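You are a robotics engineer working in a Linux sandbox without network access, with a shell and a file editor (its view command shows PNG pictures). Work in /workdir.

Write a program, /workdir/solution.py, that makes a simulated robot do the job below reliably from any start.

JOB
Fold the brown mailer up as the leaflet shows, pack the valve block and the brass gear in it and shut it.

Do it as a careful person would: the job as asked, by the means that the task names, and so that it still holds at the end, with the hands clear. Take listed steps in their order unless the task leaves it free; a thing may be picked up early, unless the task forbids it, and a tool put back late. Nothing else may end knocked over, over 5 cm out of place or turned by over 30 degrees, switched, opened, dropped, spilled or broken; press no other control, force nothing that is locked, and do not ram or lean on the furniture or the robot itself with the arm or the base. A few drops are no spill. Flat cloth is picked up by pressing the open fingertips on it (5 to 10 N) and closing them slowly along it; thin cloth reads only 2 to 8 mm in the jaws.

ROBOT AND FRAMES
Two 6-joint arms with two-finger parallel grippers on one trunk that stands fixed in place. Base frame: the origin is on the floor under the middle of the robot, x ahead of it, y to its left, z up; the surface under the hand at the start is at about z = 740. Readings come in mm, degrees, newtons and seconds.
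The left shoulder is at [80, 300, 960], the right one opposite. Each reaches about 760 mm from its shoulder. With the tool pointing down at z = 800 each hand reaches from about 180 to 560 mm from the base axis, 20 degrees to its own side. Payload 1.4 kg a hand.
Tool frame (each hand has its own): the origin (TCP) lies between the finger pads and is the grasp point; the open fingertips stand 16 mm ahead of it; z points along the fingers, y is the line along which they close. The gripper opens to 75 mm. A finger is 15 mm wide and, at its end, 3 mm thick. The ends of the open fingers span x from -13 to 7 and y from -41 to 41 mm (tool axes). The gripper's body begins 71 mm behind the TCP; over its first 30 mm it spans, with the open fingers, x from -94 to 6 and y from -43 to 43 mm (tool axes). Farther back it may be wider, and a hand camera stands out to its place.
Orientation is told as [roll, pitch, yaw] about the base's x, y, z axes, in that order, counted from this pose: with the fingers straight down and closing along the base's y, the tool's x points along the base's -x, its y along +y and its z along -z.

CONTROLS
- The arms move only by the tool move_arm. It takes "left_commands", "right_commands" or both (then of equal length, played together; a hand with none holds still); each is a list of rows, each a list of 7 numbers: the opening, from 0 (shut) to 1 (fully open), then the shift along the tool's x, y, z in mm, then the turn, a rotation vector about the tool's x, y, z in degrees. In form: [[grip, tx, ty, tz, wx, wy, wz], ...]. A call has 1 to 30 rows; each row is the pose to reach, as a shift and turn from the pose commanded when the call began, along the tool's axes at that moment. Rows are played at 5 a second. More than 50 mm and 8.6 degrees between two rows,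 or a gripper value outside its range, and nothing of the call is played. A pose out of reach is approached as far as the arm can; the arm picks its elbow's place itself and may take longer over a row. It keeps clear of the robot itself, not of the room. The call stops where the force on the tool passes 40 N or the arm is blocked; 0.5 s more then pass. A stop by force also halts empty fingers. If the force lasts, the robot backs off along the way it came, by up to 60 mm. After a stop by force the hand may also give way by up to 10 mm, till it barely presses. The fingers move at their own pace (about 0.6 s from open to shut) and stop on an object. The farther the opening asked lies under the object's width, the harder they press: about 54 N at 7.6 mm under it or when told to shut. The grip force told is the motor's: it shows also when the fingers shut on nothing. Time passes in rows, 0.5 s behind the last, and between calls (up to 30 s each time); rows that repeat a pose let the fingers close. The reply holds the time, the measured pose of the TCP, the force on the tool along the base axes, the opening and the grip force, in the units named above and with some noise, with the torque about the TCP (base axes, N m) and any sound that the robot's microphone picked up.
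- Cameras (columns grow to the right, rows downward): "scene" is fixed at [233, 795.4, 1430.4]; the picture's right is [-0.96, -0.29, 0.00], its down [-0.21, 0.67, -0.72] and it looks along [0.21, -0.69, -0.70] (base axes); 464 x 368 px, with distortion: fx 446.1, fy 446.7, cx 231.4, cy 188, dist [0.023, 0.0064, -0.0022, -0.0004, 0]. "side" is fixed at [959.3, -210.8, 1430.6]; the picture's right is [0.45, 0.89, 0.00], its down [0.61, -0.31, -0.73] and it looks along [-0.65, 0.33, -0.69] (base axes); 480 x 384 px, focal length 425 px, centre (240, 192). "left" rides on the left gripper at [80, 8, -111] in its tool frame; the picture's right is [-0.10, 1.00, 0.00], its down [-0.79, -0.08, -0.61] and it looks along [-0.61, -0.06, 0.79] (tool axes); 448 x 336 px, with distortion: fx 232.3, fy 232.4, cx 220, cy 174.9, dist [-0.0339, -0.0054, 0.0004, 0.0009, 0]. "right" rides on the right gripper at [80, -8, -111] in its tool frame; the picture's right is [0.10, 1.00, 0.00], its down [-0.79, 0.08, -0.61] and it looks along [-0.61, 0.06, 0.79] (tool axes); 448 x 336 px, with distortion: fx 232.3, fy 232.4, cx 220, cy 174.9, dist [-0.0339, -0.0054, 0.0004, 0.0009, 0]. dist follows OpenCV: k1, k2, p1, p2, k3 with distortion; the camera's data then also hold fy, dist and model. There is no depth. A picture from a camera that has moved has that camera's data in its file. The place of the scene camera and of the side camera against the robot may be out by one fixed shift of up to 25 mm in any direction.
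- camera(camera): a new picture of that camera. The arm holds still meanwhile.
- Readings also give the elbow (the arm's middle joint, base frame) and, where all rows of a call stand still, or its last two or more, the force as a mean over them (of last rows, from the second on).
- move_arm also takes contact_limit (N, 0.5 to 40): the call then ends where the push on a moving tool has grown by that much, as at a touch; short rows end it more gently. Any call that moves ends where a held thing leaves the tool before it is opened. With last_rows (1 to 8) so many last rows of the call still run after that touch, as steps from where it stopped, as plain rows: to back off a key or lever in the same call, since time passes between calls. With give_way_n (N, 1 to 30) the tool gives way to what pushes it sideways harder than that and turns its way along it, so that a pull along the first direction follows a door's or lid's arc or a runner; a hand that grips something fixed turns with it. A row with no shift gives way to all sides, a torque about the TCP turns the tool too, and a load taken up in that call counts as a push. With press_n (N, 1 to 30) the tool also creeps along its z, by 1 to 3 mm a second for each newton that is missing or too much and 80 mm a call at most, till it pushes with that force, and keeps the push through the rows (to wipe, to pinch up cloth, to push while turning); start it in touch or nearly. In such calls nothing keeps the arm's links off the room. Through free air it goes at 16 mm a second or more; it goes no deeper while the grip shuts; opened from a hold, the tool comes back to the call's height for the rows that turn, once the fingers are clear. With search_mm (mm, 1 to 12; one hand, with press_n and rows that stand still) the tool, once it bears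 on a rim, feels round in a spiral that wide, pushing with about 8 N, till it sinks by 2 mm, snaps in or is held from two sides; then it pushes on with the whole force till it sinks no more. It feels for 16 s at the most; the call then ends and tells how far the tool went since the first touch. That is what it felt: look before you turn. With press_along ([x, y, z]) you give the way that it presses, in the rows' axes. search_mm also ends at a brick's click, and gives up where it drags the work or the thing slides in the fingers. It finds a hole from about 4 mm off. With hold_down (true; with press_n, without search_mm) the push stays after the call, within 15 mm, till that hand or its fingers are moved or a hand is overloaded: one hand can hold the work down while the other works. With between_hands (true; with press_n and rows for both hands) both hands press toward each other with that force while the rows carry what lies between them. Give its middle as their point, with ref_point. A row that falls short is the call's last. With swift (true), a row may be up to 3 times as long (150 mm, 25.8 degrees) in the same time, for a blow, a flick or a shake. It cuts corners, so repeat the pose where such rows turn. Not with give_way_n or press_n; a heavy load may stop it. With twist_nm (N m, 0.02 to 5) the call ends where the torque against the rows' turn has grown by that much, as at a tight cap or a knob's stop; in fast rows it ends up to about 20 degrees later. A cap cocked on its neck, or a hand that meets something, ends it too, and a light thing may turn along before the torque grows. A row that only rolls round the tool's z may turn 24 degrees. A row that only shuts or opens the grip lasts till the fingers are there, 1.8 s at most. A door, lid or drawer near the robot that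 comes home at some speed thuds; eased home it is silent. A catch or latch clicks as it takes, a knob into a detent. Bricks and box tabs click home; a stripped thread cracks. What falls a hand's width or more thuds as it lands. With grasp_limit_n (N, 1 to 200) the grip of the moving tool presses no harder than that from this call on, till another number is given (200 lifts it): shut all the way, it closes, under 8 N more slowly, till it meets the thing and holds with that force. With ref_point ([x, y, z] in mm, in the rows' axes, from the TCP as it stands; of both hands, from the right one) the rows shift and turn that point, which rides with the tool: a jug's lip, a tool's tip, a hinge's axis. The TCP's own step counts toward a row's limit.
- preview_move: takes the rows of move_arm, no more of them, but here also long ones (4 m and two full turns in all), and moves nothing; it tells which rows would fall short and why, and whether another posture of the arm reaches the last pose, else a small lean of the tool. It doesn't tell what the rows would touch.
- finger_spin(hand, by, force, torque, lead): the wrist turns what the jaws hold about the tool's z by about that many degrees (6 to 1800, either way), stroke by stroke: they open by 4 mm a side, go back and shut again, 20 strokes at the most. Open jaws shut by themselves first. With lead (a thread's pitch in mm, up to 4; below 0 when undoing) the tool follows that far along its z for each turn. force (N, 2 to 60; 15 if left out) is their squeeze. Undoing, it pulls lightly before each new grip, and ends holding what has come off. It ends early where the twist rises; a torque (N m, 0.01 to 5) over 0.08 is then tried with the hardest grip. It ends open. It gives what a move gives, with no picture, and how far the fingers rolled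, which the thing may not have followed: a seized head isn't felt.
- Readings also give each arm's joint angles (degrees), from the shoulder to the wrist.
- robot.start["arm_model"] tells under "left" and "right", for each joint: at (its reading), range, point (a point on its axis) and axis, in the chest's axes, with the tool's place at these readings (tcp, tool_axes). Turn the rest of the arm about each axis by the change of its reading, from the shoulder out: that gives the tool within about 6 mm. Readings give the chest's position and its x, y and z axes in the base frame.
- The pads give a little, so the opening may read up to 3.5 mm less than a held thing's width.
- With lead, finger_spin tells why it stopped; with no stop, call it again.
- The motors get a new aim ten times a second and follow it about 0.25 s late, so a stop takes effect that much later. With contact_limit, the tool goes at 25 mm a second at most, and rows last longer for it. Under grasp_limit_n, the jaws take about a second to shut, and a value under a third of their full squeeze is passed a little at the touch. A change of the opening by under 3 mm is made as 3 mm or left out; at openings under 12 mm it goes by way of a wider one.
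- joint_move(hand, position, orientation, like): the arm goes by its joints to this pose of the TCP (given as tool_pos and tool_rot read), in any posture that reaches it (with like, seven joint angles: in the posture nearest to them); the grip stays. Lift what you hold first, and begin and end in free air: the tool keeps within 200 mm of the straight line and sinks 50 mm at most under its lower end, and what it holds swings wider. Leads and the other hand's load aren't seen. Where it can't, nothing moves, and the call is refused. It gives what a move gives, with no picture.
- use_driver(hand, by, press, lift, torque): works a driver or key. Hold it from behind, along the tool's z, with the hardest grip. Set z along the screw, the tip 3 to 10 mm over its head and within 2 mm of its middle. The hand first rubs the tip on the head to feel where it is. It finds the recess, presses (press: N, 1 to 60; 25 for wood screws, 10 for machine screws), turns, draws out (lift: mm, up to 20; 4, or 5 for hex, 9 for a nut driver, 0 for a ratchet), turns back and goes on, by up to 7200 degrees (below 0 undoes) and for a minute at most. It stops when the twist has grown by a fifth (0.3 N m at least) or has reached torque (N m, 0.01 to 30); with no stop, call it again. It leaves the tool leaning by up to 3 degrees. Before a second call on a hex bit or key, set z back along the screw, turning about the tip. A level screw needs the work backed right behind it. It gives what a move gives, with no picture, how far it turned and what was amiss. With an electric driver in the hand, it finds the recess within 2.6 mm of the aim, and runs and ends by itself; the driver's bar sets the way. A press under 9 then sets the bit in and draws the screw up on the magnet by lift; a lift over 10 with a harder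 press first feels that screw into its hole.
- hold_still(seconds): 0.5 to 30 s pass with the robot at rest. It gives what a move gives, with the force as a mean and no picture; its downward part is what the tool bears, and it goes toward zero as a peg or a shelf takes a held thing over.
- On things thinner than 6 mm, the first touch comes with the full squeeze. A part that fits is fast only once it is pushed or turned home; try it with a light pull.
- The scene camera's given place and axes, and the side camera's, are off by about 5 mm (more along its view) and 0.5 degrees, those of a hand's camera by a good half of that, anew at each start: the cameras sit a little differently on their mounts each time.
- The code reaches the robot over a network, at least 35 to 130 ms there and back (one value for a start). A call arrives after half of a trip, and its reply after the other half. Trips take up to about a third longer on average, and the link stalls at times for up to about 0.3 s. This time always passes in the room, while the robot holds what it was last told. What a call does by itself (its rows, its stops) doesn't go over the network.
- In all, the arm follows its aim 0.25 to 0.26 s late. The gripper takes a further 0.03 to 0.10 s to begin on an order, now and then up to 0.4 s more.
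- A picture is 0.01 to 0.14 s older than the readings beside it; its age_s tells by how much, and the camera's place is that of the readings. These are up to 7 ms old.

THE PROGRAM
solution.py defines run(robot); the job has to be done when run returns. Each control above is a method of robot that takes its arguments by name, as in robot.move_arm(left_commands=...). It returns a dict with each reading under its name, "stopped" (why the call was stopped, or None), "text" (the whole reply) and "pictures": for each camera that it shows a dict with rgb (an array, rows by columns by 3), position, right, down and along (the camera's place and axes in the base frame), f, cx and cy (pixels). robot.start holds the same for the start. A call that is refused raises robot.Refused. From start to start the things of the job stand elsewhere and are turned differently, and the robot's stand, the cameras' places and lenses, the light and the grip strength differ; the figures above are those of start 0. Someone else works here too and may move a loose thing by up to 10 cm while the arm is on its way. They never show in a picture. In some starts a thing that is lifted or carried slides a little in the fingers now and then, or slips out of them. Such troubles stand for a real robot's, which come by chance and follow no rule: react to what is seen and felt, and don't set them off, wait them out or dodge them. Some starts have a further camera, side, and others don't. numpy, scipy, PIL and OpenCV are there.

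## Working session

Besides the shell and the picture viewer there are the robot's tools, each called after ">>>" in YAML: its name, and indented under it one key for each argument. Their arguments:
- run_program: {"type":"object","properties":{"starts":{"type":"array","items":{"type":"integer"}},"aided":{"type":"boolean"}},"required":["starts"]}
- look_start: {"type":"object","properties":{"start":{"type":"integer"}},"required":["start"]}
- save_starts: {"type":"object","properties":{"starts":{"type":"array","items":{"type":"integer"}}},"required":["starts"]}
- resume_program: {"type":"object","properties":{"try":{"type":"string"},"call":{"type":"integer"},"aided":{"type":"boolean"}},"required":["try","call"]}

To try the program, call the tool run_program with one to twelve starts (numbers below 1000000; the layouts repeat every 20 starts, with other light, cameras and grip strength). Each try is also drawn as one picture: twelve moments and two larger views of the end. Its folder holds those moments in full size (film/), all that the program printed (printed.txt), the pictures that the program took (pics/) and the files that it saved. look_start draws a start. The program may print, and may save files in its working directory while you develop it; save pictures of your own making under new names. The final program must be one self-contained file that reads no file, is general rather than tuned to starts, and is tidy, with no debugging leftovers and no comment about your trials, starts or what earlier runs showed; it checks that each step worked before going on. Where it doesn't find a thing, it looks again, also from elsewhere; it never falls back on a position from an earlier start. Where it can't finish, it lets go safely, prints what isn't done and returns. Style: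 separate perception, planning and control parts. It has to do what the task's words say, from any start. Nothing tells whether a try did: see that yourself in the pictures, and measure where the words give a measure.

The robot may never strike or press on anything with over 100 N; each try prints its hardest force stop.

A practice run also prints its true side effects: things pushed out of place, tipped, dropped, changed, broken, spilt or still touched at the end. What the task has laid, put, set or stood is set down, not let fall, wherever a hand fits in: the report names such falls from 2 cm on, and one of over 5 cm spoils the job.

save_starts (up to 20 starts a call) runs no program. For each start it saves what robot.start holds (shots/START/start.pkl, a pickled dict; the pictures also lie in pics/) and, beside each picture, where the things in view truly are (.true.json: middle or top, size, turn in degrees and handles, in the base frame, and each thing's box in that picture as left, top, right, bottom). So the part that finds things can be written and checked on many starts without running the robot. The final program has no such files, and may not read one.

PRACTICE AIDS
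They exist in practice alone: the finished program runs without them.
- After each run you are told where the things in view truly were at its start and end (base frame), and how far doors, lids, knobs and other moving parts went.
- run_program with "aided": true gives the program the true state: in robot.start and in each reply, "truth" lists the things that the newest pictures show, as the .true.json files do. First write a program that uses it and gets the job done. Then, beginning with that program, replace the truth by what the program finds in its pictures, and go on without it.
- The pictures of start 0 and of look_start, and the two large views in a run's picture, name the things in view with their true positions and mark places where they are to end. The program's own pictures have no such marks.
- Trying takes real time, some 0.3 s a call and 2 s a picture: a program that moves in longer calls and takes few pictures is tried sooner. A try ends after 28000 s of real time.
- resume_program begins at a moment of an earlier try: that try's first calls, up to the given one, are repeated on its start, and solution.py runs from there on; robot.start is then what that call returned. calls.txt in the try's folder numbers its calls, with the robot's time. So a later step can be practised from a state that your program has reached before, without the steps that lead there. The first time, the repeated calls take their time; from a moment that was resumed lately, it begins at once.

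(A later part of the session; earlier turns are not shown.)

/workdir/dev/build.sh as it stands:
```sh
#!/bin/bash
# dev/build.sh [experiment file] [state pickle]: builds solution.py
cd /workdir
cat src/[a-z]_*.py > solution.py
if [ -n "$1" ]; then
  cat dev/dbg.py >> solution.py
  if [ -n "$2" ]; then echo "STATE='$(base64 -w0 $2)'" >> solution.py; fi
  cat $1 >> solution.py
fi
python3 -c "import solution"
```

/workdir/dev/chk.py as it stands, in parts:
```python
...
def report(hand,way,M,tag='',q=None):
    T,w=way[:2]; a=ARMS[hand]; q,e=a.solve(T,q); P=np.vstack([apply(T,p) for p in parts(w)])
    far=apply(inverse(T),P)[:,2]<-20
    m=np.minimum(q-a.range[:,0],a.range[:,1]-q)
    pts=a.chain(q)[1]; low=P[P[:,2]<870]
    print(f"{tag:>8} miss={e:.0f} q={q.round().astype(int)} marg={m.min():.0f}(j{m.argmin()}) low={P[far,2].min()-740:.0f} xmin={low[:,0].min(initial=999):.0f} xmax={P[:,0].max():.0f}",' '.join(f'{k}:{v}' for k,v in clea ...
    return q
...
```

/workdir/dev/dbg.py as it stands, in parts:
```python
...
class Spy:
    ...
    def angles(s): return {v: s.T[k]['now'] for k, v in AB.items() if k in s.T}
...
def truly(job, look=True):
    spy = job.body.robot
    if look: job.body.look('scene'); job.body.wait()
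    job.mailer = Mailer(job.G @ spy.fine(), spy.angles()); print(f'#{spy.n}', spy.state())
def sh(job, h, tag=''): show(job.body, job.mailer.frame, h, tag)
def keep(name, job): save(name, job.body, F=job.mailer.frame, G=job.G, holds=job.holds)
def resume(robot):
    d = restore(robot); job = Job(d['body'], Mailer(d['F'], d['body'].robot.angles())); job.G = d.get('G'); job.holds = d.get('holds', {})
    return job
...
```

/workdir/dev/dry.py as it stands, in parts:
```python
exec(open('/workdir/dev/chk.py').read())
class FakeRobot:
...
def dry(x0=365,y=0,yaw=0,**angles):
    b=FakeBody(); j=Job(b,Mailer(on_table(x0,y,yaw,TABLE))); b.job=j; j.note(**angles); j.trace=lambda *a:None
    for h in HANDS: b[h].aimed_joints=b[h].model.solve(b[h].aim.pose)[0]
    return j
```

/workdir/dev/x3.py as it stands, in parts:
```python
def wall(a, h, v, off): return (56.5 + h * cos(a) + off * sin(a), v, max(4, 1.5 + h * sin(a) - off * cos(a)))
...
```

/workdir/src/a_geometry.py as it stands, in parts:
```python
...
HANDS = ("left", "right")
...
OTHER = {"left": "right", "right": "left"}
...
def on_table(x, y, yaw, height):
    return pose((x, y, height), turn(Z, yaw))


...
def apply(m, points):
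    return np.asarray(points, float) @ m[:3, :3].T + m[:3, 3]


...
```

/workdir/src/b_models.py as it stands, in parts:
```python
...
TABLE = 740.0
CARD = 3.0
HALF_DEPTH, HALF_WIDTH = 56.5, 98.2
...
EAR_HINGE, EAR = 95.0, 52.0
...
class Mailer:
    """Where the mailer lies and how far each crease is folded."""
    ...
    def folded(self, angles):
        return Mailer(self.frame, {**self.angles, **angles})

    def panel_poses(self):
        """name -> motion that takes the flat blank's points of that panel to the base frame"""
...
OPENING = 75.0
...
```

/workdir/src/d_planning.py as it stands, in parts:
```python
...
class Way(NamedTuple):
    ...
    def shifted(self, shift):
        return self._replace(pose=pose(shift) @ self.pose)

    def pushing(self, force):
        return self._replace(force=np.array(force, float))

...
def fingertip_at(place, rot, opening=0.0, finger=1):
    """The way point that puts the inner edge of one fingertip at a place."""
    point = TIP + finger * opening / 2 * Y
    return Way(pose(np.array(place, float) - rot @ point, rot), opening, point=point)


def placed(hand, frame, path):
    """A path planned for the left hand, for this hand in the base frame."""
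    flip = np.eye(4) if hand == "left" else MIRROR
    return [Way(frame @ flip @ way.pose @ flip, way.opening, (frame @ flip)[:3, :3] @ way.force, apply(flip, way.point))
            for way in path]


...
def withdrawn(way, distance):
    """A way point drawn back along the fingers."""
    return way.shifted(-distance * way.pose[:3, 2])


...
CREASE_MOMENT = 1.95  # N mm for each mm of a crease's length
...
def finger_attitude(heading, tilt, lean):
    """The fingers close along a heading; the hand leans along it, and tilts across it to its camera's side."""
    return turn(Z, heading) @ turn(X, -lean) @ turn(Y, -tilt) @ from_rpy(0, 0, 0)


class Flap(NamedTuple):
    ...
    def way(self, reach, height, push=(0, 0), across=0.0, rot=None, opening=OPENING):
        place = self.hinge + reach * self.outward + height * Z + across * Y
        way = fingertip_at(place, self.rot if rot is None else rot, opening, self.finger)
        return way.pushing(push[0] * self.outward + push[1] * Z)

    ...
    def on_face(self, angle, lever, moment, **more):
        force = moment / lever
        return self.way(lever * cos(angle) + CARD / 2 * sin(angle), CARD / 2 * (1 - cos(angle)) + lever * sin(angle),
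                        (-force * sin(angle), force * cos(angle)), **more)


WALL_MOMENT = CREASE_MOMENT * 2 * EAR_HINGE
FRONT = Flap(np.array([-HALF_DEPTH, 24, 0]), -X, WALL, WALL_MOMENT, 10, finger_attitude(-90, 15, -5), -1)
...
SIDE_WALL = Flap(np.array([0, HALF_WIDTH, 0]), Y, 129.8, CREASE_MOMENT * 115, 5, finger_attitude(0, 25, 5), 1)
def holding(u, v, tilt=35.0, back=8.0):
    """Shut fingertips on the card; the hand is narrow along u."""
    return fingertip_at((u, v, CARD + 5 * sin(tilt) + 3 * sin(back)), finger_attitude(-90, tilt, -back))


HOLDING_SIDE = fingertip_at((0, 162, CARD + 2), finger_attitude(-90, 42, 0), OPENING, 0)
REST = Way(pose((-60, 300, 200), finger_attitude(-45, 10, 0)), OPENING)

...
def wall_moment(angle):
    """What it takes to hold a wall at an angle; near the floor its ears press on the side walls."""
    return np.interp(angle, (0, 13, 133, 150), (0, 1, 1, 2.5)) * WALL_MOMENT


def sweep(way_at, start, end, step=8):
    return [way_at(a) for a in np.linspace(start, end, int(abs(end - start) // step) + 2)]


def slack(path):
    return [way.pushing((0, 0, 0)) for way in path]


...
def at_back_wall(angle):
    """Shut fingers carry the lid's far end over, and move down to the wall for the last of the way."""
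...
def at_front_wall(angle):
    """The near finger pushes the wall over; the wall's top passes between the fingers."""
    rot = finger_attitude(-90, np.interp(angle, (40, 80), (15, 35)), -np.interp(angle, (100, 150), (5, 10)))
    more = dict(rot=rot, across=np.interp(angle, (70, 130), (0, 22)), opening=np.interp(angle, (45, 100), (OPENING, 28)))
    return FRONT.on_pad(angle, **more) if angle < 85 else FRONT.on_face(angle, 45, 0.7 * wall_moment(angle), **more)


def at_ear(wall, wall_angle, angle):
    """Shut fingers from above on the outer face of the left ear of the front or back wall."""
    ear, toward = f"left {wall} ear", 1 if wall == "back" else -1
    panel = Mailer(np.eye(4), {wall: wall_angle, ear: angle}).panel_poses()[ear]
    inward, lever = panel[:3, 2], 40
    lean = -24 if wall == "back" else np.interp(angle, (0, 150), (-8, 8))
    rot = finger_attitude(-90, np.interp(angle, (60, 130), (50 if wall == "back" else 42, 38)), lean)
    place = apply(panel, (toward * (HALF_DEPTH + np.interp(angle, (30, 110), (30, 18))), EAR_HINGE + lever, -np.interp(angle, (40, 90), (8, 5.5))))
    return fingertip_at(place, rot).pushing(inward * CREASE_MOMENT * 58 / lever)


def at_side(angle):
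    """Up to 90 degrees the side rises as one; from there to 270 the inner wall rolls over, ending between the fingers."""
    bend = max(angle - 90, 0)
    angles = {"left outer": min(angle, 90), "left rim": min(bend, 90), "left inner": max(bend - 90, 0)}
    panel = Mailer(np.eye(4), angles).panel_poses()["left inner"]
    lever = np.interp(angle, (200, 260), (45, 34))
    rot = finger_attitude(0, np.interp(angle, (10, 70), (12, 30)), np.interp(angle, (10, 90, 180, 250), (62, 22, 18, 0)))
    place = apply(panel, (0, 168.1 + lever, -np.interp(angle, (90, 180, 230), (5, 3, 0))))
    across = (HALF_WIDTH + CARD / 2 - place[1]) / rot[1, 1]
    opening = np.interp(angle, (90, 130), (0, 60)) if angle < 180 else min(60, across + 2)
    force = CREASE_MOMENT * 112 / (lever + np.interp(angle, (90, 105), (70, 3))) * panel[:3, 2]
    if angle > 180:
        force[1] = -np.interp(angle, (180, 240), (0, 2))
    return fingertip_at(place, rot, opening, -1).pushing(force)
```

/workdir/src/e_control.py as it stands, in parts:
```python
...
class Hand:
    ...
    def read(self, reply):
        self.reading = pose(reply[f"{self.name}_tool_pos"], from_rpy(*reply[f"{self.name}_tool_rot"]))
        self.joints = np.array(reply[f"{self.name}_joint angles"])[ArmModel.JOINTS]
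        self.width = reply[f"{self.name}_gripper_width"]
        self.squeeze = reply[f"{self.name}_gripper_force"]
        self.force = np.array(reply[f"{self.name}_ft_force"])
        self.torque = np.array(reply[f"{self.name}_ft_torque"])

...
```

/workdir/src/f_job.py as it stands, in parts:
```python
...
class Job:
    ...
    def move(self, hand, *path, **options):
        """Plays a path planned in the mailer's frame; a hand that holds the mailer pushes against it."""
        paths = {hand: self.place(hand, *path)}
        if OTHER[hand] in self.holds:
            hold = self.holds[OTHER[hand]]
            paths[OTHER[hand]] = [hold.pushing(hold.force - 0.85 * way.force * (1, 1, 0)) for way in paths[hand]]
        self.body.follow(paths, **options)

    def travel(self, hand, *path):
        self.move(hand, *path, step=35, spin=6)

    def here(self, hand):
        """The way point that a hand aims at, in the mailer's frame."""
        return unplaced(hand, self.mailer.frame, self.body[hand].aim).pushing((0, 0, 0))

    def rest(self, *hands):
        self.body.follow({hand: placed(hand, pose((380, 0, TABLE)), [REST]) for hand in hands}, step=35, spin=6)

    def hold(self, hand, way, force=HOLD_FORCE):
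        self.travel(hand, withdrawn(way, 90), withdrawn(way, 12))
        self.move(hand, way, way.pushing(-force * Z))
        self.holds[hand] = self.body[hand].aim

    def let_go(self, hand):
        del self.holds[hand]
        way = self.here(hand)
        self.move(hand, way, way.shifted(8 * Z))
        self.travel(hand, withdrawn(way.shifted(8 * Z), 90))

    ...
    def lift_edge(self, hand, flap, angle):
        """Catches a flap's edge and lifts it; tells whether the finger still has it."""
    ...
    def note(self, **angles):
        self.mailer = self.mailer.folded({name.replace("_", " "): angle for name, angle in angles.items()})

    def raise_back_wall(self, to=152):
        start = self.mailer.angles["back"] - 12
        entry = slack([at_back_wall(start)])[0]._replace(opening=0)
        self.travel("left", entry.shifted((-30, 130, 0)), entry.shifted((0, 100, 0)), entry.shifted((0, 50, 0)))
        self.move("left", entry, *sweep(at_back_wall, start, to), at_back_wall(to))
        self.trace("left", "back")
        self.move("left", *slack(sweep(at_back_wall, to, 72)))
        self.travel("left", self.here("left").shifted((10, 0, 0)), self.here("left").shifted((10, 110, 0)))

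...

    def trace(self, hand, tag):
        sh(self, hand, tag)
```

>>> resume_program:
  try: "046_start17"
  call: 165
  aided: true

```text
start 17: the program ran to its end; ended at 373 s after 30 calls; force stops 0; side effects: mailer is still touched; mailer left side is still touched; mailer left inner is still touched; picture: runs/047_start17/film.png
truly, at the start (base frame, mm): brown mailer middle [379.0, 4.0, 741.0], turned -98.0 degrees; valve block middle [484.0, 325.0, 748.0], turned -75.0 degrees; brown mailer inside top [383.0, 3.0, 743.0], turned -98.0 degrees; brass gear middle [558.0, -288.0, 748.0], turned 89.0 degrees; brown mailer right inner wall middle [351.0, -194.0, 741.0], turned to 0.0 degrees (shut 90.0, open 0.0); brown mailer left inner wall middle [406.0, 201.0, 741.0], turned to 0.0 degrees (shut 90.0, open 0.0); brown mailer right wall top middle [356.0, -160.0, 741.0], turned to 0.0 degrees (shut 90.0, open 0.0); brown mailer left wall top middle [402.0, 167.0, 741.0], turned to 0.0 degrees (shut 90.0, open 0.0); brown mailer right outer wall middle [360.0, -125.0, 741.0], turned to -0.0 degrees (shut 90.0, open 0.0); brown mailer right front ear middle [276.0, -103.0, 741.0], turned to -0.0 degrees (shut 90.0, open 0.0); brown mailer left front ear middle [310.0, 135.0, 741.0], turned to -0.0 degrees (shut 90.0, open 0.0)
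truly, at the end (base frame, mm): brown mailer middle [366.0, 3.0, 741.0], turned -89.0 degrees; valve block middle [484.0, 325.0, 748.0], turned -75.0 degrees; brass gear middle [558.0, -288.0, 748.0], turned 89.0 degrees; brown mailer left inner wall middle [365.0, 93.0, 777.0], turned to 123.0 degrees (shut 90.0, open 0.0); brown mailer left outer wall middle [365.0, 101.0, 773.0], turned to 90.5 degrees (shut 90.0, open 0.0); brown mailer left wall top middle [365.0, 98.0, 807.0], turned to 53.7 degrees (shut 90.0, open 0.0); brown mailer left front ear middle [328.0, 97.0, 775.0], turned to 90.0 degrees (shut 90.0, open 0.0); brown mailer left back ear middle [402.0, 98.0, 776.0], turned to 90.1 degrees (shut 90.0, open 0.0); brown mailer right outer wall middle [367.0, -127.0, 742.0], turned to 0.0 degrees (shut 90.0, open 0.0); brown mailer right front ear middle [296.0, -116.0, 770.0], turned to -23.4 degrees (shut 90.0, open 0.0); brown mailer front wall middle [304.0, 2.0, 772.0], turned to 80.8 degrees (shut 90.0, open 0.0); brown mailer right back ear middle [433.0, -116.0, 770.0], turned to -8.7 degrees (shut 90.0, open 0.0); brown mailer back wall middle [428.0, 3.0, 773.0], turned to 79.2 degrees (shut 90.0, open 0.0); brown mailer right wall top middle [368.0, -162.0, 742.0], turned to -0.5 degrees (shut 90.0, open 0.0); brown mailer left lid wing middle [443.0, 114.0, 858.0], turned to 0.0 degrees (shut 90.0, open 0.0); brown mailer right inner wall middle [368.0, -196.0, 742.0], turned to 0.5 degrees (shut 90.0, open 0.0)
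truly, parts that move: brown mailer right inner wall turns from 90 (shut) to 0 (open) degrees: 0 at the start, 0 to 0.5 on the way, 0.5 at the end; brown mailer left inner wall turns from 90 (shut) to 0 (open) degrees: 0 at the start, 0 to 123.1 on the way, 123 at the end; brown mailer right wall top turns from 90 (shut) to 0 (open) degrees: 0 at the start, -0.5 to 0 on the way, -0.5 at the end; brown mailer left wall top turns from 90 (shut) to 0 (open) degrees: 0 at the start, 0 to 70 on the way, 53.7 at the end; brown mailer right outer wall turns from 90 (shut) to 0 (open) degrees: -0 at the start, -0 to -0 on the way, 0 at the end; brown mailer right front ear turns from 90 (shut) to 0 (open) degrees: -0 at the start, -23.4 to -0 on the way, -23.4 at the end; brown mailer left front ear turns from 90 (shut) to 0 (open) degrees: -0 at the start, -23.4 to 172 on the way, 90 at the end; brown mailer right back ear turns from 90 (shut) to 0 (open) degrees: -11.3 at the start, -11.3 to -8.6 on the way, -8.7 at the end
#167 EXTRA {'the right forearm leant on something, up to 5 N': ''} None
#167  l tip=52.8 76.7 178.3 err=11.7 -0.4 1.4 P=-8.3 0.3 -0.8 |F|=9 w=0/40 | 366.0 2.2 y0.1 t0 F=76 B=92 T=-5 lfe=91 lbe=78 rfe=-23 rbe=-9
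#168 EXTRA {'the right forearm leant on something, up to 5 N': ''} None
#172  l tip=-59.5 34.0 46.2 err=-7.0 0.1 -0.1 P=4.6 -0.6 -0.9 |F|=5 w=31/1 | 365.4 2.4 y0.8 t0 F=92 B=79 lfe=91 lbe=78 rfe=-23 rbe=-9
#177 365.4 2.4 y0.8 t0 F=81 B=79 lfe=91 lbe=78 rfe=-23 rbe=-9
ahead 9.584733367104873
#183 365.8 2.6 y0.6 t0 F=81 B=79 lfe=91 lbe=78 lo=10 lr=10 rfe=-23 rbe=-9
#186 150 l tip=-2.3 51.9 93.7 err=-2.3 -4.1 -1.3 P=1.5 -1.3 -2.9 |F|=4 w=60/1 | 365.8 2.6 y0.6 t0 F=81 B=76 lfe=95 lbe=95 lo=91 lr=47 li=14 rfe=-23 rbe=-9
SAVED s9 186
#187 180 l tip=-3.2 49.0 64.2 err=-3.2 2.5 -5.0 P=0.7 -0.1 -4.6 |F|=5 w=57/0 | 365.8 2.6 y0.6 t0 F=81 B=76 lfe=91 lbe=94 lo=88 lr=70 li=27 rfe=-23 rbe=-9
#188 195 l tip=-3.1 48.9 52.1 err=-3.1 1.8 -4.5 P=1.1 -1.7 -2.5 |F|=3 w=57/1 | 365.8 2.6 y0.6 t0 F=81 B=77 lfe=94 lbe=99 lo=91 lr=63 li=47 rfe=-23 rbe=-9
#189 210 l tip=-3.8 51.9 43.0 err=-3.8 -0.9 -2.4 P=1.4 -0.8 -2.4 |F|=3 w=50/0 | 365.8 2.6 y0.6 t0 F=81 B=77 lfe=92 lbe=95 lo=90 lr=61 li=63 rfe=-23 rbe=-9
#190 225 l tip=-2.8 60.6 35.9 err=-2.8 -1.1 -1.5 P=2.3 -3.0 -3.7 |F|=6 w=40/1 | 365.8 2.6 y0.6 t0 F=81 B=77 lfe=92 lbe=94 lo=90 lr=57 li=82 rfe=-23 rbe=-9
#191 240 l tip=-2.3 69.0 32.8 err=-2.3 -2.4 -0.0 P=4.4 -3.3 -6.5 |F|=9 w=31/3 | 365.8 2.6 y0.6 t0 F=81 B=77 lfe=92 lbe=93 lo=90 lr=53 li=96 rfe=-23 rbe=-9
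#192 268 l tip=-0.8 85.6 31.7 err=-0.8 -3.2 0.9 P=-1.0 2.9 0.2 |F|=3 w=16/22 | 365.8 2.6 y0.6 t0 F=81 B=78 lfe=90 lbe=90 lo=90 lr=52 li=115 rfe=-23 rbe=-9
#193 squeeze l tip=-0.3 89.1 31.1 err=-0.3 0.3 0.3 P=-0.8 2.3 -0.8 |F|=3 w=10/19 | 365.8 2.6 y0.6 t0 F=81 B=79 lfe=90 lbe=90 lo=90 lr=53 li=123 rfe=-23 rbe=-9
[]
```

```bash
cd /workdir
cat > dev/x10.py <<'EOF'
def main(robot):
    job = resume(robot); body = job.body; spy = body.robot
    job.move('left', *sweep(at_side, 150, 268)); w = job.here('left')._replace(opening=0)
    job.move('left', *[w] * 4, grasp_limit_n=10); sh(job, 'left', 'squeeze')
    job.move('left', *[w.pushing(-12 * Z)] * 3); sh(job, 'left', 'down'); job.move('left', w.pushing(-6 * Z))
    job.let_go('right'); job.travel('right', job.here('right').shifted((0, 80, 50))); job.rest('right'); keep('s10', job)
    e = slack([at_front_wall(62)])[0].shifted(35 * Y)
    job.travel("right", e.shifted((-5, 0, 90)), e.shifted((-5, 0, 15)))
    for a in (90, 100, 110): job.move('right', at_front_wall(a).shifted(30 * Y).pushing((0, 0, 0))); sh(job, 'right', a)
    job.move('right', e); job.travel('right', job.here('right').shifted((0, 10, 70))); job.rest('right'); sh(job, 'left')
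    e = slack([at_back_wall(65)])[0]
    job.travel("right", e.shifted((-30, 130, 0)), e.shifted((0, 100, 0)), e.shifted((0, 50, 0)))
    for a, b in ((65, 86), (86, 94)): job.move("right", *slack(sweep(at_back_wall, a, b))); sh(job, 'right', b)
    job.move('left', *[w.pushing(-12 * Z)] * 3); sh(job, 'left', 'down')
    job.move('right', *slack(sweep(at_back_wall, 94, 72))); job.travel("right", job.here("right").shifted((10, 110, 0))); job.rest('right')
    job.move('left', *[w.pushing(-20 * Z)] * 3, grasp_limit_n=30); sh(job, 'left', 'down')
    job.move('left', w, w._replace(opening=40), w._replace(opening=40)); sh(job, 'left', 'open'); print(body.heard)
EOF
dev/build.sh dev/x10.py runs/047_start17/s9.pkl
```

```text
(no output)
```

>>> resume_program:
  try: "047_start17"
  call: 186
  aided: true

```text
start 17: the program ran to its end; ended at 414 s after 24 calls; force stops 0; side effects: mailer left inner is still touched; picture: runs/048_start17/film.png
truly, at the start (base frame, mm): brown mailer middle [379.0, 4.0, 741.0], turned -98.0 degrees; valve block middle [484.0, 325.0, 748.0], turned -75.0 degrees; brown mailer inside top [383.0, 3.0, 743.0], turned -98.0 degrees; brass gear middle [558.0, -288.0, 748.0], turned 89.0 degrees; brown mailer right inner wall middle [351.0, -194.0, 741.0], turned to 0.0 degrees (shut 90.0, open 0.0); brown mailer left inner wall middle [406.0, 201.0, 741.0], turned to 0.0 degrees (shut 90.0, open 0.0); brown mailer right wall top middle [356.0, -160.0, 741.0], turned to 0.0 degrees (shut 90.0, open 0.0); brown mailer left wall top middle [402.0, 167.0, 741.0], turned to 0.0 degrees (shut 90.0, open 0.0); brown mailer right outer wall middle [360.0, -125.0, 741.0], turned to -0.0 degrees (shut 90.0, open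 0.0); brown mailer right front ear middle [276.0, -103.0, 741.0], turned to -0.0 degrees (shut 90.0, open 0.0); brown mailer left front ear middle [310.0, 135.0, 741.0], turned to -0.0 degrees (shut 90.0, open 0.0)
truly, at the end (base frame, mm): brown mailer middle [361.0, 9.0, 741.0], turned -92.0 degrees; valve block middle [484.0, 325.0, 748.0], turned -75.0 degrees; brown mailer inside top [365.0, 9.0, 743.0], turned -92.0 degrees; brass gear middle [558.0, -288.0, 748.0], turned 89.0 degrees; brown mailer left inner wall middle [364.0, 89.0, 782.0], turned to 101.4 degrees (shut 90.0, open 0.0); brown mailer left outer wall middle [365.0, 108.0, 773.0], turned to 88.3 degrees (shut 90.0, open 0.0); brown mailer left wall top middle [365.0, 107.0, 807.0], turned to 50.2 degrees (shut 90.0, open 0.0); brown mailer left front ear middle [328.0, 106.0, 775.0], turned to 89.2 degrees (shut 90.0, open 0.0); brown mailer left back ear middle [400.0, 103.0, 775.0], turned to 89.2 degrees (shut 90.0, open 0.0); brown mailer front wall middle [300.0, 12.0, 772.0], turned to 81.7 degrees (shut 90.0, open 0.0); brown mailer left lid wing middle [435.0, 117.0, 859.0], turned to 0.0 degrees (shut 90.0, open 0.0); brown mailer back wall middle [422.0, 7.0, 773.0], turned to 81.7 degrees (shut 90.0, open 0.0); brown mailer lid middle [431.0, 6.0, 859.0], turned to 3.2 degrees (shut 90.0, open 0.0); brown mailer tuck flap middle [439.0, 6.0, 941.0], turned to -0.7 degrees (shut 90.0, open 0.0); brown mailer right front ear middle [285.0, -106.0, 770.0], turned to -23.4 degrees (shut 90.0, open 0.0); brown mailer right back ear middle [421.0, -113.0, 771.0], turned to -8.7 degrees (shut 90.0, open 0.0)
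truly, parts that move: brown mailer right inner wall turns from 90 (shut) to 0 (open) degrees: 0 at the start, 0 to 0.5 on the way, 0.5 at the end; brown mailer left inner wall turns from 90 (shut) to 0 (open) degrees: 0 at the start, 0 to 120.7 on the way, 101.4 at the end; brown mailer right wall top turns from 90 (shut) to 0 (open) degrees: 0 at the start, -0.5 to 0 on the way, -0.5 at the end; brown mailer left wall top turns from 90 (shut) to 0 (open) degrees: 0 at the start, 0 to 62.7 on the way, 50.2 at the end; brown mailer right outer wall turns from 90 (shut) to 0 (open) degrees: -0 at the start, -0 to -0 on the way, 0 at the end; brown mailer right front ear turns from 90 (shut) to 0 (open) degrees: -0 at the start, -23.4 to -0 on the way, -23.4 at the end; brown mailer left front ear turns from 90 (shut) to 0 (open) degrees: -0 at the start, -0 to 95.2 on the way, 89.2 at the end; brown mailer front wall turns from 90 (shut) to 0 (open) degrees: 76.1 at the start, 76.1 to 91.9 on the way, 81.7 at the end
#188 squeeze l tip=0.1 86.2 32.8 err=0.1 -2.6 2.0 P=4.4 -0.5 -6.5 |F|=11 w=19/13 | 365.8 2.6 y0.6 t0 F=81 B=78 lfe=89 lbe=89 lo=90 lr=52 li=112 rfe=-23 rbe=-9
#189 down l tip=-1.3 87.5 27.8 err=-1.3 -1.3 -2.9 P=1.6 1.7 -15.3 |F|=17 w=18/10 | 365.8 2.6 y0.6 t0 F=81 B=79 lfe=89 lbe=90 lo=90 lr=53 li=113 rfe=-23 rbe=-9
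SAVED s10 194
#196 90 r tip=-62.7 -63.8 43.4 err=-4.7 -2.5 -3.1 P=3.9 1.6 0.2 |F|=5 w=37/0 | 367.8 4.4 y1.7 t0 F=81 B=81 lfe=90 lbe=90 lo=90 lr=60 li=119 rfe=-23 rbe=-9
#197 100 r tip=-57.3 -65.9 43.3 err=-7.1 -0.9 -2.7 P=-0.2 -0.1 -1.2 |F|=2 w=29/1 | 371.2 5.0 y3.4 t0 F=81 B=81 lfe=90 lbe=90 lo=90 lr=60 li=119 rfe=-23 rbe=-9
#198 110 r tip=-51.6 -69.1 42.5 err=-9.1 -0.4 -1.8 P=4.4 1.3 -0.1 |F|=5 w=29/1 | 374.4 5.0 y5.0 t0 F=81 B=81 lfe=90 lbe=90 lo=90 lr=60 li=119 rfe=-23 rbe=-9
#201  l tip=-0.9 91.5 27.4 err=-0.9 2.7 -3.4 P=-1.8 1.7 -0.5 |F|=3 w=9/9 | 367.8 5.4 y1.7 t0 F=82 B=82 lfe=90 lbe=90 lo=90 lr=60 li=119 rfe=-23 rbe=-9
#203 86 r tip=65.5 -81.3 177.4 err=5.4 -0.7 -0.2 P=-1.4 1.3 2.7 |F|=3 w=0/28 | 363.7 4.7 y-0.7 t0 F=82 B=82 L=10 lfe=90 lbe=90 lo=90 lr=61 li=119 rfe=-23? rbe=-9
#204 94 r tip=41.6 -75.9 175.7 err=6.8 0.1 -0.5 P=-3.1 0.1 1.3 |F|=3 w=0/28 | 357.6 3.7 y-3.3 t0 F=82 B=83 L=16 lfe=90 lbe=90 lo=90 lr=61 li=119 rfe=-23? rbe=-9
#205 down l tip=-3.8 91.9 25.1 err=-3.8 3.1 -5.7 P=1.4 0.6 -15.4 |F|=13 w=9/10 | 357.3 3.7 y-3.4 t0 F=82 B=87 L=11 lfe=90 lbe=90 lo=90 lr=62 li=117 rfe=-23? rbe=-9
#209 down l tip=-6.2 93.6 21.8 err=-6.2 4.8 -9.0 P=3.8 -0.6 -25.9 |F|=23 w=9/29 | 357.6 3.7 y-3.3 t0 F=82 B=88 L=4 lfe=90 lbe=90 lo=90 lr=63 li=117 rfe=-23 rbe=-9
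#210 open l tip=-0.2 90.3 29.8 err=-0.2 1.5 -1.0 P=-2.0 2.8 1.6 |F|=4 w=40/0 | 360.8 9.0 y-2.3 t0 F=82 B=82 L=3 lfe=89 lbe=89 lo=88 lr=50 li=101 rfe=-23 rbe=-9
[]
```

```bash
cd /workdir
python3 - <<'EOF'
p='/workdir/src/d_planning.py'; s=open(p).read()
a=s.index("def at_ear("); b=s.index("def at_side(")
s=s[:a]+'''def ear_pose(wall, wall_angle, angle):
    return Mailer(np.eye(4), {wall: wall_angle, f"left {wall} ear": angle}).panel_poses()[f"left {wall} ear"]


def at_ear(wall, wall_angle, angle):
    """Shut fingers on the outer face of the left ear of the front or back wall."""
    panel, lever = ear_pose(wall, wall_angle, angle), 40
    if wall == "front":
        u, gap = -HALF_DEPTH - np.interp(angle, (30, 110), (30, 20)), 5.5
        rot = finger_attitude(-90, np.interp(angle, (60, 130), (42, 38)), np.interp(angle, (0, 150), (-8, 8)))
    else:
        u, gap = HALF_DEPTH + np.interp(angle, (20, 90), (36, 25)), 4
        rot = finger_attitude(0, np.interp(angle, (20, 100), (12, 32)), np.interp(angle, (10, 90, 150), (62, 30, 25)))
    place = apply(panel, (u, EAR_HINGE + lever, -gap))
    return fingertip_at(place, rot).pushing(panel[:3, 2] * CREASE_MOMENT * 58 / lever)


def on_back_ear(wall_angle, opening=0.0):
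    """The fingers take the back wall's ear by its faces and turn with the wall."""
    place = apply(ear_pose("back", wall_angle, 90), (HALF_DEPTH + 24, EAR_HINGE + 36, CARD / 2))
    return fingertip_at(place, finger_attitude(0, wall_angle - 52, 0), opening, 0)


'''+s[b:]
s=s.replace("(0, 13, 133, 150), (0, 1, 1, 2.5))","(0, 13, 133, 146), (0, 1, 1, 2.5))")
open(p,'w').write(s)
EOF
cat > dev/c2.py <<'EOF'
exec(open('/workdir/dev/chk.py').read())
F=on_table(360,0,0,TABLE); M=Mailer(F,{'back':40,'front':90}); q=None
R=lambda w,A,t,q=None,h='left': report(h,placed(h,F,[w])[0],M.folded(A),t,q)
for a in (-12,0,25,50,90,130,170): q=R(at_ear('back',40,a),{'left back ear':a},a,q)
for a in (-60,-30): R(at_ear('front',90,a),{'left front ear':a},a)
E={f'{h} {w} ear':90 for h in HANDS for w in ('front','back')}
for a,o in ((40,40),(40,3),(65,3),(92,3),(92,30)): R(on_back_ear(a,o),{**E,'back':a},a)
R(at_front_wall(166),{'front':166},166)
for a in (10,50,90,120,150,180,210,240,268):
    b=max(a-90,0); q=R(at_side(a),{**E,'back':92,"left outer": min(a, 90), "left rim": min(b, 90), "left inner": max(b - 90, 0)},f'S{a}',q)
EOF
python3 dev/c2.py
```

```text
     -12 miss=0 q=[  0  53 108  -5  30  22] marg=28(j4) low=14 xmin=326 xmax=527 lbe:-4@a
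       0 miss=0 q=[  0  51 110  -5  30  21] marg=28(j4) low=20 xmin=321 xmax=522 lbe:-4@A
      25 miss=0 q=[  2  43 115  -4  37  21] marg=35(j4) low=43 xmin=307 xmax=508 lbe:-3@A
      50 miss=0 q=[  7  33 126 -11  51  27] marg=49(j4) low=64 xmin=281 xmax=484 lbe:-2@A
      90 miss=0 q=[ 20  22 135 -16  76  33] marg=40(j2) low=77 xmin=251 xmax=452 lbe:0@A
     130 miss=0 q=[ 26  24 132 -17  84  36] marg=43(j2) low=74 xmin=252 xmax=451 lbe:1@A
     170 miss=0 q=[ 29  30 127 -17  86  37] marg=48(j2) low=58 xmin=266 xmax=465 lbe:2@a
     -60 miss=0 q=[ 29   7 158 -15  58 -55] marg=17(j2) low=54 xmin=209 xmax=301 lfe:-4@A
     -30 miss=0 q=[ 24   8 157 -11  55 -61] marg=18(j2) low=54 xmin=221 xmax=314 lfe:-4@a
      40 miss=0 q=[25 60 58 72 85 25] marg=16(j3) low=86 xmin=406 xmax=529 lid:2@C lw:2@c
      40 miss=0 q=[25 60 58 72 85 25] marg=16(j3) low=86 xmin=406 xmax=529 lid:2@C lbe:-0@a lw:2@c
      65 miss=0 q=[ 31  34 103  32  97  31] marg=56(j3) low=89 xmin=369 xmax=467 lid:2@C lbe:-0@a lw:2@c
      92 miss=0 q=[ 41  24 134 -11 115  34] marg=41(j2) low=55 xmin=209 xmax=401 lid:2@C lfe:-0@b lbe:-0@a lw:2@c
      92 miss=0 q=[ 41  24 134 -11 115  34] marg=41(j2) low=55 xmin=209 xmax=401 lid:2@C lw:2@c
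     166 miss=0 q=[ 35  27 130  -6  67 -53] marg=45(j2) low=51 xmin=300 xmax=393 floor:5@A front:-2@A
     S10 miss=0 q=[-14  46 123  13  27  -8] marg=25(j4) low=15 xmin=233 xmax=434 li:-4@A
     S50 miss=0 q=[  0  10 144  -5  52  20] marg=31(j2) low=108 xmin=221 xmax=413 li:0@A
     S90 miss=0 q=[ 27   1 137   6  87  34] marg=38(j2) low=150 xmin=355 xmax=401 li:1@A
    S120 miss=0 q=[ 29   4 137   4  89  35] marg=38(j2) low=131 xmin=342 xmax=401 li:-0@A
    S150 miss=0 q=[ 32   9 136   0  91  37] marg=39(j2) low=110 xmin=318 xmax=401 tuck:1@C li:0@A
    S180 miss=0 q=[ 35  14 136  -5  94  38] marg=39(j2) low=87 xmin=215 xmax=401 lid:5@C tuck:1@C lfe:3@a lo:1@a lr:6@a li:0@A
    S210 miss=0 q=[ 38  19 133  -2 101  38] marg=42(j2) low=76 xmin=201 xmax=401 lid:2@C lfe:4@a lbe:5@a lw:2@c lo:1@a li:-1@A
    S240 miss=0 q=[ 40  22 129   3 107  37] marg=46(j2) low=74 xmin=201 xmax=401 lid:2@C lfe:5@a lbe:5@a lw:2@c lo:2@a lr:3@a li:-1@A
    S268 miss=0 q=[ 40  22 129   5 109  36] marg=46(j2) low=74 xmin=201 xmax=401 lid:2@C lfe:5@B lbe:5@A lw:2@c lo:2@a lr:1@A li:-0@A
```

```bash
cd /workdir; python3 - <<'EOF'
p='/workdir/src/d_planning.py'; s=open(p).read()
s=s.replace('(HALF_DEPTH + 24, EAR_HINGE + 36, CARD / 2))','(HALF_DEPTH + 33, EAR_HINGE + 37, CARD / 2))').replace("wall_angle - 52, 0)","wall_angle - 48, 0)")
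s=s.replace("np.interp(angle, (10, 70), (12, 30)), np.interp(angle, (10, 90, 180, 250)","np.interp(angle, (10, 70, 150), (12, 30, 38)), np.interp(angle, (10, 90, 180, 250)")
s=s.replace("HOLDING_SIDE = fingertip_at((0, 162, CARD + 2), finger_attitude(-90, 42, 0), OPENING, 0)\n","HOLDING_IN_LINE, HOLDING_ASIDE = holding(36, -8, 35, -20), holding(0, 55, 25, 8)\n")
open(p,'w').write(s)
p='/workdir/src/f_job.py'; s=open(p).read()
a=s.index("    def raise_back_wall"); b=s.index("    def trace")
s=s[:a]+'''    def push_front_wall(self, hand, start, to, share=1.0):
        entry = slack([at_front_wall(start)])[0]
        self.travel(hand, entry.shifted((-10, 0, 90)), entry.shifted((-10, 0, 15)))
        path = [way.pushing(share * way.force) for way in sweep(at_front_wall, start, to)]
        self.move(hand, entry.shifted(-10 * X), entry, *path, path[-1])
        self.trace(hand, "front")
        self.move(hand, *slack(sweep(at_front_wall, to, 80)))
        self.travel(hand, self.here(hand).shifted((0, 10, 70)))

    def fold_ear(self, hand, wall, to=170):
        def way_at(angle):
            stands = self.mailer.angles[wall]
            return at_ear(wall, stands - np.interp(angle, (110, 160), (0, 10 if wall == "front" else 4)), angle)
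        start = self.mailer.angles[f"{hand} {wall} ear"]
        entry = slack([way_at(start)])[0]
        behind = -10 * ear_pose(wall, self.mailer.angles[wall], start)[:3, 2]
        self.travel(hand, withdrawn(entry, 90).shifted(behind + 30 * Z), withdrawn(entry, 35).shifted(behind))
        self.move(hand, entry.shifted(behind), entry, *sweep(way_at, start, to), way_at(to))
        self.trace(hand, wall)
        self.move(hand, *slack(sweep(way_at, to, 80)))
        self.travel(hand, withdrawn(self.here(hand), 90))

    def hold_back_wall(self, hand):
        start = self.mailer.angles["back"]
        entry = on_back_ear(start, 40)
        self.travel(hand, withdrawn(entry, 90), withdrawn(entry, 40))
        self.move(hand, entry)
        self.move(hand, *[on_back_ear(start)] * 5, grasp_limit_n=200)
        self.trace(hand, "pinch")
        self.move(hand, *sweep(lambda angle: on_back_ear(angle).pushing(-np.interp(angle, (start, 70), (4, 12)) * Z), start, 92))
        self.holds[hand] = self.body[hand].aim
        self.trace(hand, "up")

    def roll_side(self, hand):
        entry = slack([at_side(8)])[0]
        self.travel(hand, withdrawn(entry, 60).shifted(40 * Z), withdrawn(entry, 35))
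        self.move(hand, entry, *sweep(at_side, 8, 150))
        self.trace(hand, "150")
        self.move(hand, *sweep(at_side, 150, 268))
        self.trace(hand, "268")
        self.move(hand, *[self.here(hand)._replace(opening=0)] * 5, grasp_limit_n=25)
        self.trace(hand, "squeeze")

'''+s[b:]
open(p,'w').write(s)
EOF
cat > dev/seq.py <<'EOF'
def front(job, see):
    job.rest('left'); job.travel('right', withdrawn(HOLDING_IN_LINE, 90).shifted((-30, 0, 20))); job.hold('right', HOLDING_IN_LINE, 16); see()
    job.lift_edge('left', FRONT, 80); see(front=38)
    job.push_front_wall('left', job.mailer.angles['front'], 167); see(front=90, left_front_ear=-48, right_front_ear=-48)
    job.rest('left'); job.let_go('right')
def ears(job, see):
    for hand in HANDS:
        job.rest(hand); job.travel(OTHER[hand], withdrawn(HOLDING_ASIDE, 130).shifted(30 * Y)); job.hold(OTHER[hand], HOLDING_ASIDE, 16)
        for wall in ('back', 'front'):
            job.fold_ear(hand, wall); see(**{f'{hand}_{wall}_ear': 90}); job.rest(hand)
        if hand == 'right': job.push_front_wall(hand, 62, 98, .4); job.rest(hand); see(front=90)
        job.let_go(OTHER[hand])
def left_side(job, see):
    job.rest('left'); job.travel('right', withdrawn(HOLDING_ASIDE, 130).shifted(30 * Y)); job.hold('right', HOLDING_ASIDE, 16)
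    job.lift_edge('left', SIDE_WALL, 48); job.let_go('right'); see(left_outer=12, left_rim=10)
    job.travel('right', job.here('right').shifted((0, 30, 50))); job.hold_back_wall('right'); job.note(back=92)
    job.roll_side('left')
EOF
cat > dev/c2.py <<'EOF'
exec(open('/workdir/dev/dry.py').read()); exec(open('/workdir/dev/seq.py').read())
j=dry(back=39,left_back_ear=27)
front(j,j.note); ears(j,j.note); left_side(j,j.note)
EOF
python3 dev/c2.py
```

```text
3 front:2>hold:37 T {'r:floor': (4, '11/11')}
6 front:3>lift_edge:65 w {'l:hands': (11, '37/38')}
7 front:3>lift_edge:68 w {'l:hands': (15, '3/10')}
8 front:4>push_front_wall:76 T {'l:front': (9, '12/13')}
9 front:4>push_front_wall:78 w {'l:hands': (10, '23/25')}
10 front:4>push_front_wall:80 w {'l:hands': (10, '5/15')}
14 front:5>let_go:45 T {'r:floor': (9, '1/8')}
17 ears:8>hold:37 T {'r:floor': (7, '12/12')}
24 ears:10>fold_ear:90 T {'l:lfe': (9, '20/20')}
25 ears:10>fold_ear:91 w {'l:hands': (12, '33/35')}
26 ears:10>fold_ear:93 w {'l:hands': (12, '3/13')}
33 ears:8>hold:37 T {'l:lfe': (4, '11/12'), 'l:floor': (7, '12/12')}
36 ears:10>fold_ear:91 w {'r:table': (12, '4/29')}
40 ears:10>fold_ear:90 T {'r:rfe': (9, '20/20')}
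41 ears:10>fold_ear:91 w {'r:hands': (12, '33/35')}
42 ears:10>fold_ear:93 w {'r:hands': (12, '3/13')}
45 ears:11>push_front_wall:76 T {'r:hands': (4, '29/30')}
46 ears:11>push_front_wall:78 w {'r:hands': (-4, '3/10')}
47 ears:11>push_front_wall:80 w {'r:hands': (9, '3/4')}
48 ears:11>push_front_wall:81 T {'r:front': (9, '1/6'), 'r:hands': (7, '1/6')}
49 ears:11>rest:34 T {'r:hands': (15, '1/22')}
51 ears:12>let_go:45 T {'l:lfe': (7, '1/8')}
54 left_side:14>hold:37 T {'r:rfe': (4, '11/12'), 'r:floor': (7, '12/12')}
60 left_side:15>let_go:45 T {'r:rfe': (7, '1/8')}
62 left_side:16>hold_back_wall:99 T {'r:joint': (0, '16/22'), 'r:reach': (-68, '17/22')}
67 left_side:17>roll_side:110 w {'l:table': (11, '4/33')}
```

```bash
cd /workdir; python3 - <<'EOF'
p='/workdir/src/d_planning.py'; s=open(p).read()
s=s.replace("wall_angle - 48, 0)","wall_angle - 45, 0)")
s=s.replace("HOLDING_IN_LINE, HOLDING_ASIDE = holding(36, -8, 35, -20), holding(0, 55, 25, 8)\n","HOLDING_IN_LINE = holding(36, -8, 35, -20)\nHOLDING_ASIDE = fingertip_at((0, 42, CARD + 2.5), finger_attitude(0, 18, 14))\n")
s=s.replace('''def ear_pose(''','''def nudging_front_wall(angle):
    return FRONT.on_face(angle, 50, 0.3 * WALL_MOMENT, rot=finger_attitude(-90, 38, -25), across=36, opening=0).shifted(-3 * X)


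def ear_pose(''')
open(p,'w').write(s)
p='/workdir/src/f_job.py'; s=open(p).read()
s=s.replace("self.travel(hand, withdrawn(entry, 90), withdrawn(entry, 40))\n        self.move(hand, entry)","self.travel(hand, entry.shifted((-70, 0, 80)), entry.shifted((-35, 0, 40)))\n        self.move(hand, entry)")
s=s.replace('''    def fold_ear(''','''    def nudge_front_wall(self, hand):
        path = sweep(nudging_front_wall, 55, 96)
        self.travel(hand, withdrawn(path[0], 90), withdrawn(path[0], 25))
        self.move(hand, *path, path[-1])
        self.trace(hand, "nudge")
        self.move(hand, *slack(path[::-3]), withdrawn(slack(path)[1], 60))

    def fold_ear(''')
s=s.replace("def push_front_wall(self, hand, start, to, share=1.0)","def push_front_wall(self, hand, start, to)").replace("path = [way.pushing(share * way.force) for way in sweep(at_front_wall, start, to)]","path = sweep(at_front_wall, start, to)")
open(p,'w').write(s)
EOF
sed -i 's/job.push_front_wall(hand, 62, 98, .4)/job.nudge_front_wall(hand)/; s/withdrawn(HOLDING_ASIDE, 130).shifted(30 \* Y)/withdrawn(HOLDING_ASIDE, 120).shifted(30 * Y)/g; s/HOLDING_ASIDE, 16/HOLDING_ASIDE, 14/' dev/seq.py; python3 dev/c2.py
cat dev/seq.py > dev/x10.py; cat >> dev/x10.py <<'EOF'
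def main(robot):
    job = resume(robot); body = job.body; spy = body.robot; see = lambda **k: truly(job)
    front(job, see); keep('s6', job); ears(job, see); keep('s7', job); left_side(job, see); print(body.heard); keep('s8', job)
EOF
dev/build.sh dev/x10.py runs/037_start17/s3.pkl
```

```text
3 front:2>hold:37 T {'r:floor': (4, '11/11')}
6 front:3>lift_edge:65 w {'l:hands': (11, '37/38')}
7 front:3>lift_edge:68 w {'l:hands': (15, '3/10')}
8 front:4>push_front_wall:76 T {'l:front': (9, '12/13')}
9 front:4>push_front_wall:78 w {'l:hands': (10, '23/25')}
10 front:4>push_front_wall:80 w {'l:hands': (10, '5/15')}
14 front:5>let_go:45 T {'r:floor': (9, '1/8')}
17 ears:8>hold:37 T {'r:floor': (8, '11/11')}
24 ears:10>fold_ear:97 T {'l:lfe': (9, '20/20')}
33 ears:8>hold:37 T {'l:floor': (8, '11/11'), 'l:lfe': (9, '11/11')}
36 ears:10>fold_ear:98 w {'r:table': (12, '4/29')}
40 ears:10>fold_ear:97 T {'r:rfe': (9, '20/20')}
53 left_side:14>hold:37 T {'r:floor': (8, '11/11'), 'r:rfe': (9, '11/11')}
66 left_side:17>roll_side:117 w {'l:table': (11, '4/33')}
```

>>> resume_program:
  try: "037_start17"
  call: 97
  aided: true

```text
start 17: the program ran to its end; ended at 198 s after 14 calls; force stops 1, the hardest at 45 N; side effects: mailer is still touched; mailer front is still touched; picture: runs/049_start17/film.png
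truly, at the start (base frame, mm): brown mailer middle [379.0, 4.0, 741.0], turned -98.0 degrees; valve block middle [484.0, 325.0, 748.0], turned -75.0 degrees; brown mailer inside top [383.0, 3.0, 743.0], turned -98.0 degrees; brass gear middle [558.0, -288.0, 748.0], turned 89.0 degrees; brown mailer right inner wall middle [351.0, -194.0, 741.0], turned to 0.0 degrees (shut 90.0, open 0.0); brown mailer left inner wall middle [406.0, 201.0, 741.0], turned to 0.0 degrees (shut 90.0, open 0.0); brown mailer right wall top middle [356.0, -160.0, 741.0], turned to 0.0 degrees (shut 90.0, open 0.0); brown mailer left wall top middle [402.0, 167.0, 741.0], turned to 0.0 degrees (shut 90.0, open 0.0); brown mailer right outer wall middle [360.0, -125.0, 741.0], turned to -0.0 degrees (shut 90.0, open 0.0); brown mailer right front ear middle [276.0, -103.0, 741.0], turned to -0.0 degrees (shut 90.0, open 0.0); brown mailer left front ear middle [310.0, 135.0, 741.0], turned to -0.0 degrees (shut 90.0, open 0.0)
truly, at the end (base frame, mm): brown mailer middle [367.0, 0.0, 741.0], turned -90.0 degrees; valve block middle [484.0, 325.0, 748.0], turned -75.0 degrees; brown mailer inside top [371.0, 0.0, 743.0], turned -90.0 degrees; brass gear middle [558.0, -288.0, 748.0], turned 89.0 degrees; brown mailer back wall middle [448.0, -1.0, 761.0], turned to 38.5 degrees (shut 90.0, open 0.0); brown mailer front wall middle [338.0, 0.0, 756.0], turned to 151.6 degrees (shut 90.0, open 0.0); brown mailer left front ear middle [330.0, 112.0, 772.0], turned to -46.0 degrees (shut 90.0, open 0.0); brown mailer left outer wall middle [368.0, 130.0, 741.0], turned to 0.0 degrees (shut 90.0, open 0.0); brown mailer left back ear middle [441.0, 116.0, 769.0], turned to 27.1 degrees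 (shut 90.0, open 0.0); brown mailer right back ear middle [446.0, -121.0, 760.0], turned to 0.0 degrees (shut 90.0, open 0.0); brown mailer lid middle [516.0, -1.0, 815.0], turned to 0.0 degrees (shut 90.0, open 0.0); brown mailer left wall top middle [368.0, 165.0, 742.0], turned to 0.2 degrees (shut 90.0, open 0.0); brown mailer right outer wall middle [366.0, -130.0, 741.0], turned to -0.0 degrees (shut 90.0, open 0.0); brown mailer right front ear middle [328.0, -112.0, 772.0], turned to -46.0 degrees (shut 90.0, open 0.0); brown mailer left inner wall middle [369.0, 199.0, 742.0], turned to 0.0 degrees (shut 90.0, open 0.0); brown mailer right lid wing middle [515.0, -112.0, 815.0], turned to 0.0 degrees (shut 90.0, open 0.0)
truly, parts that move: brown mailer right inner wall turns from 90 (shut) to 0 (open) degrees: 0 at the start, 0 to 0 on the way, 0 at the end; brown mailer left inner wall turns from 90 (shut) to 0 (open) degrees: 0 at the start, 0 to 0 on the way, 0 at the end; brown mailer right wall top turns from 90 (shut) to 0 (open) degrees: 0 at the start, 0 to 0.2 on the way, 0.2 at the end; brown mailer left wall top turns from 90 (shut) to 0 (open) degrees: 0 at the start, 0 to 0.2 on the way, 0.2 at the end; brown mailer right outer wall turns from 90 (shut) to 0 (open) degrees: -0 at the start, -0 to -0 on the way, -0 at the end; brown mailer right front ear turns from 90 (shut) to 0 (open) degrees: -0 at the start, -46 to -0 on the way, -46 at the end; brown mailer left front ear turns from 90 (shut) to 0 (open) degrees: -0 at the start, -46 to -0 on the way, -46 at the end; brown mailer left outer wall turns from 90 (shut) to 0 (open) degrees: 0 at the start, 0 to 0 on the way, 0 at the end
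#103 367.4 -0.6 y-0.3 t0 B=39 lbe=27
#109 367.2 -0.4 y-0.6 t0 F=38 B=39 lbe=27
#111 EXTRA {'stops so far': '1, the hardest at 45 N'} stopped in row 24 (left hand): the force on the tool passed its limit at 45 N (the readings are from after the stop); the commanded pose is now the measured one
), entry, *path, path[-1])
    ~~~~~~~~~^^^^^^^^^^^^^^^^^^^^^^^^^^^^^^^^^^^^^^^^^^^^^^^^^^^^^^
  File "solution.py", line 829, in move
    self.body.follow(paths, **options)
    ~~~~~~~~~~~~~~~~^^^^^^^^^^^^^^^^^^
  File "solution.py", line 775, in follow
    self._send(self.robot.move_arm, paths, **arguments, **options)
    ~~~~~~~~~~^^^^^^^^^^^^^^^^^^^^^^^^^^^^^^^^^^^^^^^^^^^^^^^^^^^^
  File "solution.py", line 761, in _send
    raise Trouble(f"a move did not get through ({reason})")
<run_path>.Trouble: a move did not get through (stopped in row 24 (left hand): the force on the tool passed its limit at 45 N (the readings are from after the stop); the commanded pose is now the measured one)
```

```bash
cd /workdir; grep -h -E "(F|B)=1[3-7][0-9]" runs/03[6-9]_start17/printed.txt runs/040_start17/printed.txt | cut -c1-190; grep -n "def front_wall_path" -A14 runs/040_start17/solution.py | cut -c1-170
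```

```text
#117 120 l tip=-19.5 42.0 47.8 err=14.3 -2.0 4.0 P=5.9 -1.6 -4.7 |F|=6 w=22/1 | 367.8 0.0 y-0.7 t0 F=132 B=39 lbe=27
#118 130 l tip=-15.1 43.5 43.5 err=11.7 -3.5 4.3 P=6.8 -0.8 -6.5 |F|=9 w=22/1 | 367.8 0.0 y-0.7 t0 F=137 B=39 lfe=-4 lbe=27 rfe=-4
#119 140 l tip=-12.0 43.5 38.9 err=8.6 -6.5 5.4 P=5.2 -0.2 -11.1 |F|=12 w=22/1 | 367.8 0.0 y-0.7 t0 F=142 B=39 lfe=-14 lbe=27 rfe=-14
#120 150 l tip=-9.1 43.7 33.2 err=6.6 -6.3 6.4 P=6.3 -4.7 -18.0 |F|=19 w=22/1 | 367.8 0.0 y-0.7 t0 F=148 B=39 lfe=-29 lbe=27 rfe=-29
#121 160 l tip=-5.2 42.9 24.0 err=6.7 -7.1 4.6 P=3.8 -2.2 -12.6 |F|=13 w=22/0 | 367.8 0.0 y-0.7 t0 F=159 B=39 lfe=-70 lbe=27 rfe=-70
#122 168 l tip=-5.4 40.8 20.1 err=4.4 -9.2 7.1 P=5.9 -6.4 -23.2 |F|=27 w=22/0 | 367.8 0.0 y-0.7 t0 F=162 B=39 lfe=-79 lbe=27 rfe=-79
#124  l tip=-5.4 40.8 20.1 err=4.4 -9.2 7.1 P=5.9 -6.4 -23.2 |F|=27 w=22/0 | 367.8 0.0 y-0.7 t0 F=162 B=39 lfe=-79 lbe=27 rfe=-79
607:def front_wall_path(start, end):
608-    def way(angle):
609-        rot = finger_attitude(-90, np.interp(angle, (40, 80), (15, 40)), -np.interp(angle, (100, 160), (5, 10)))
610-        more = dict(rot=rot, across=np.interp(angle, (90, 140), (0, 15)), opening=np.interp(angle, (45, 100), (OPENING, 22)))
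611-        return FRONT.on_pad(angle, **more) if angle < 85 else FRONT.on_face(angle, 48, **more)
612-
613-    return [way(a) for a in np.linspace(start, end, int(abs(end - start) // 10) + 2)]
614-
615-
616-# ======================================================================
617-# Control
618-# ======================================================================
619-
620-
621-class Trouble(Exception):
```

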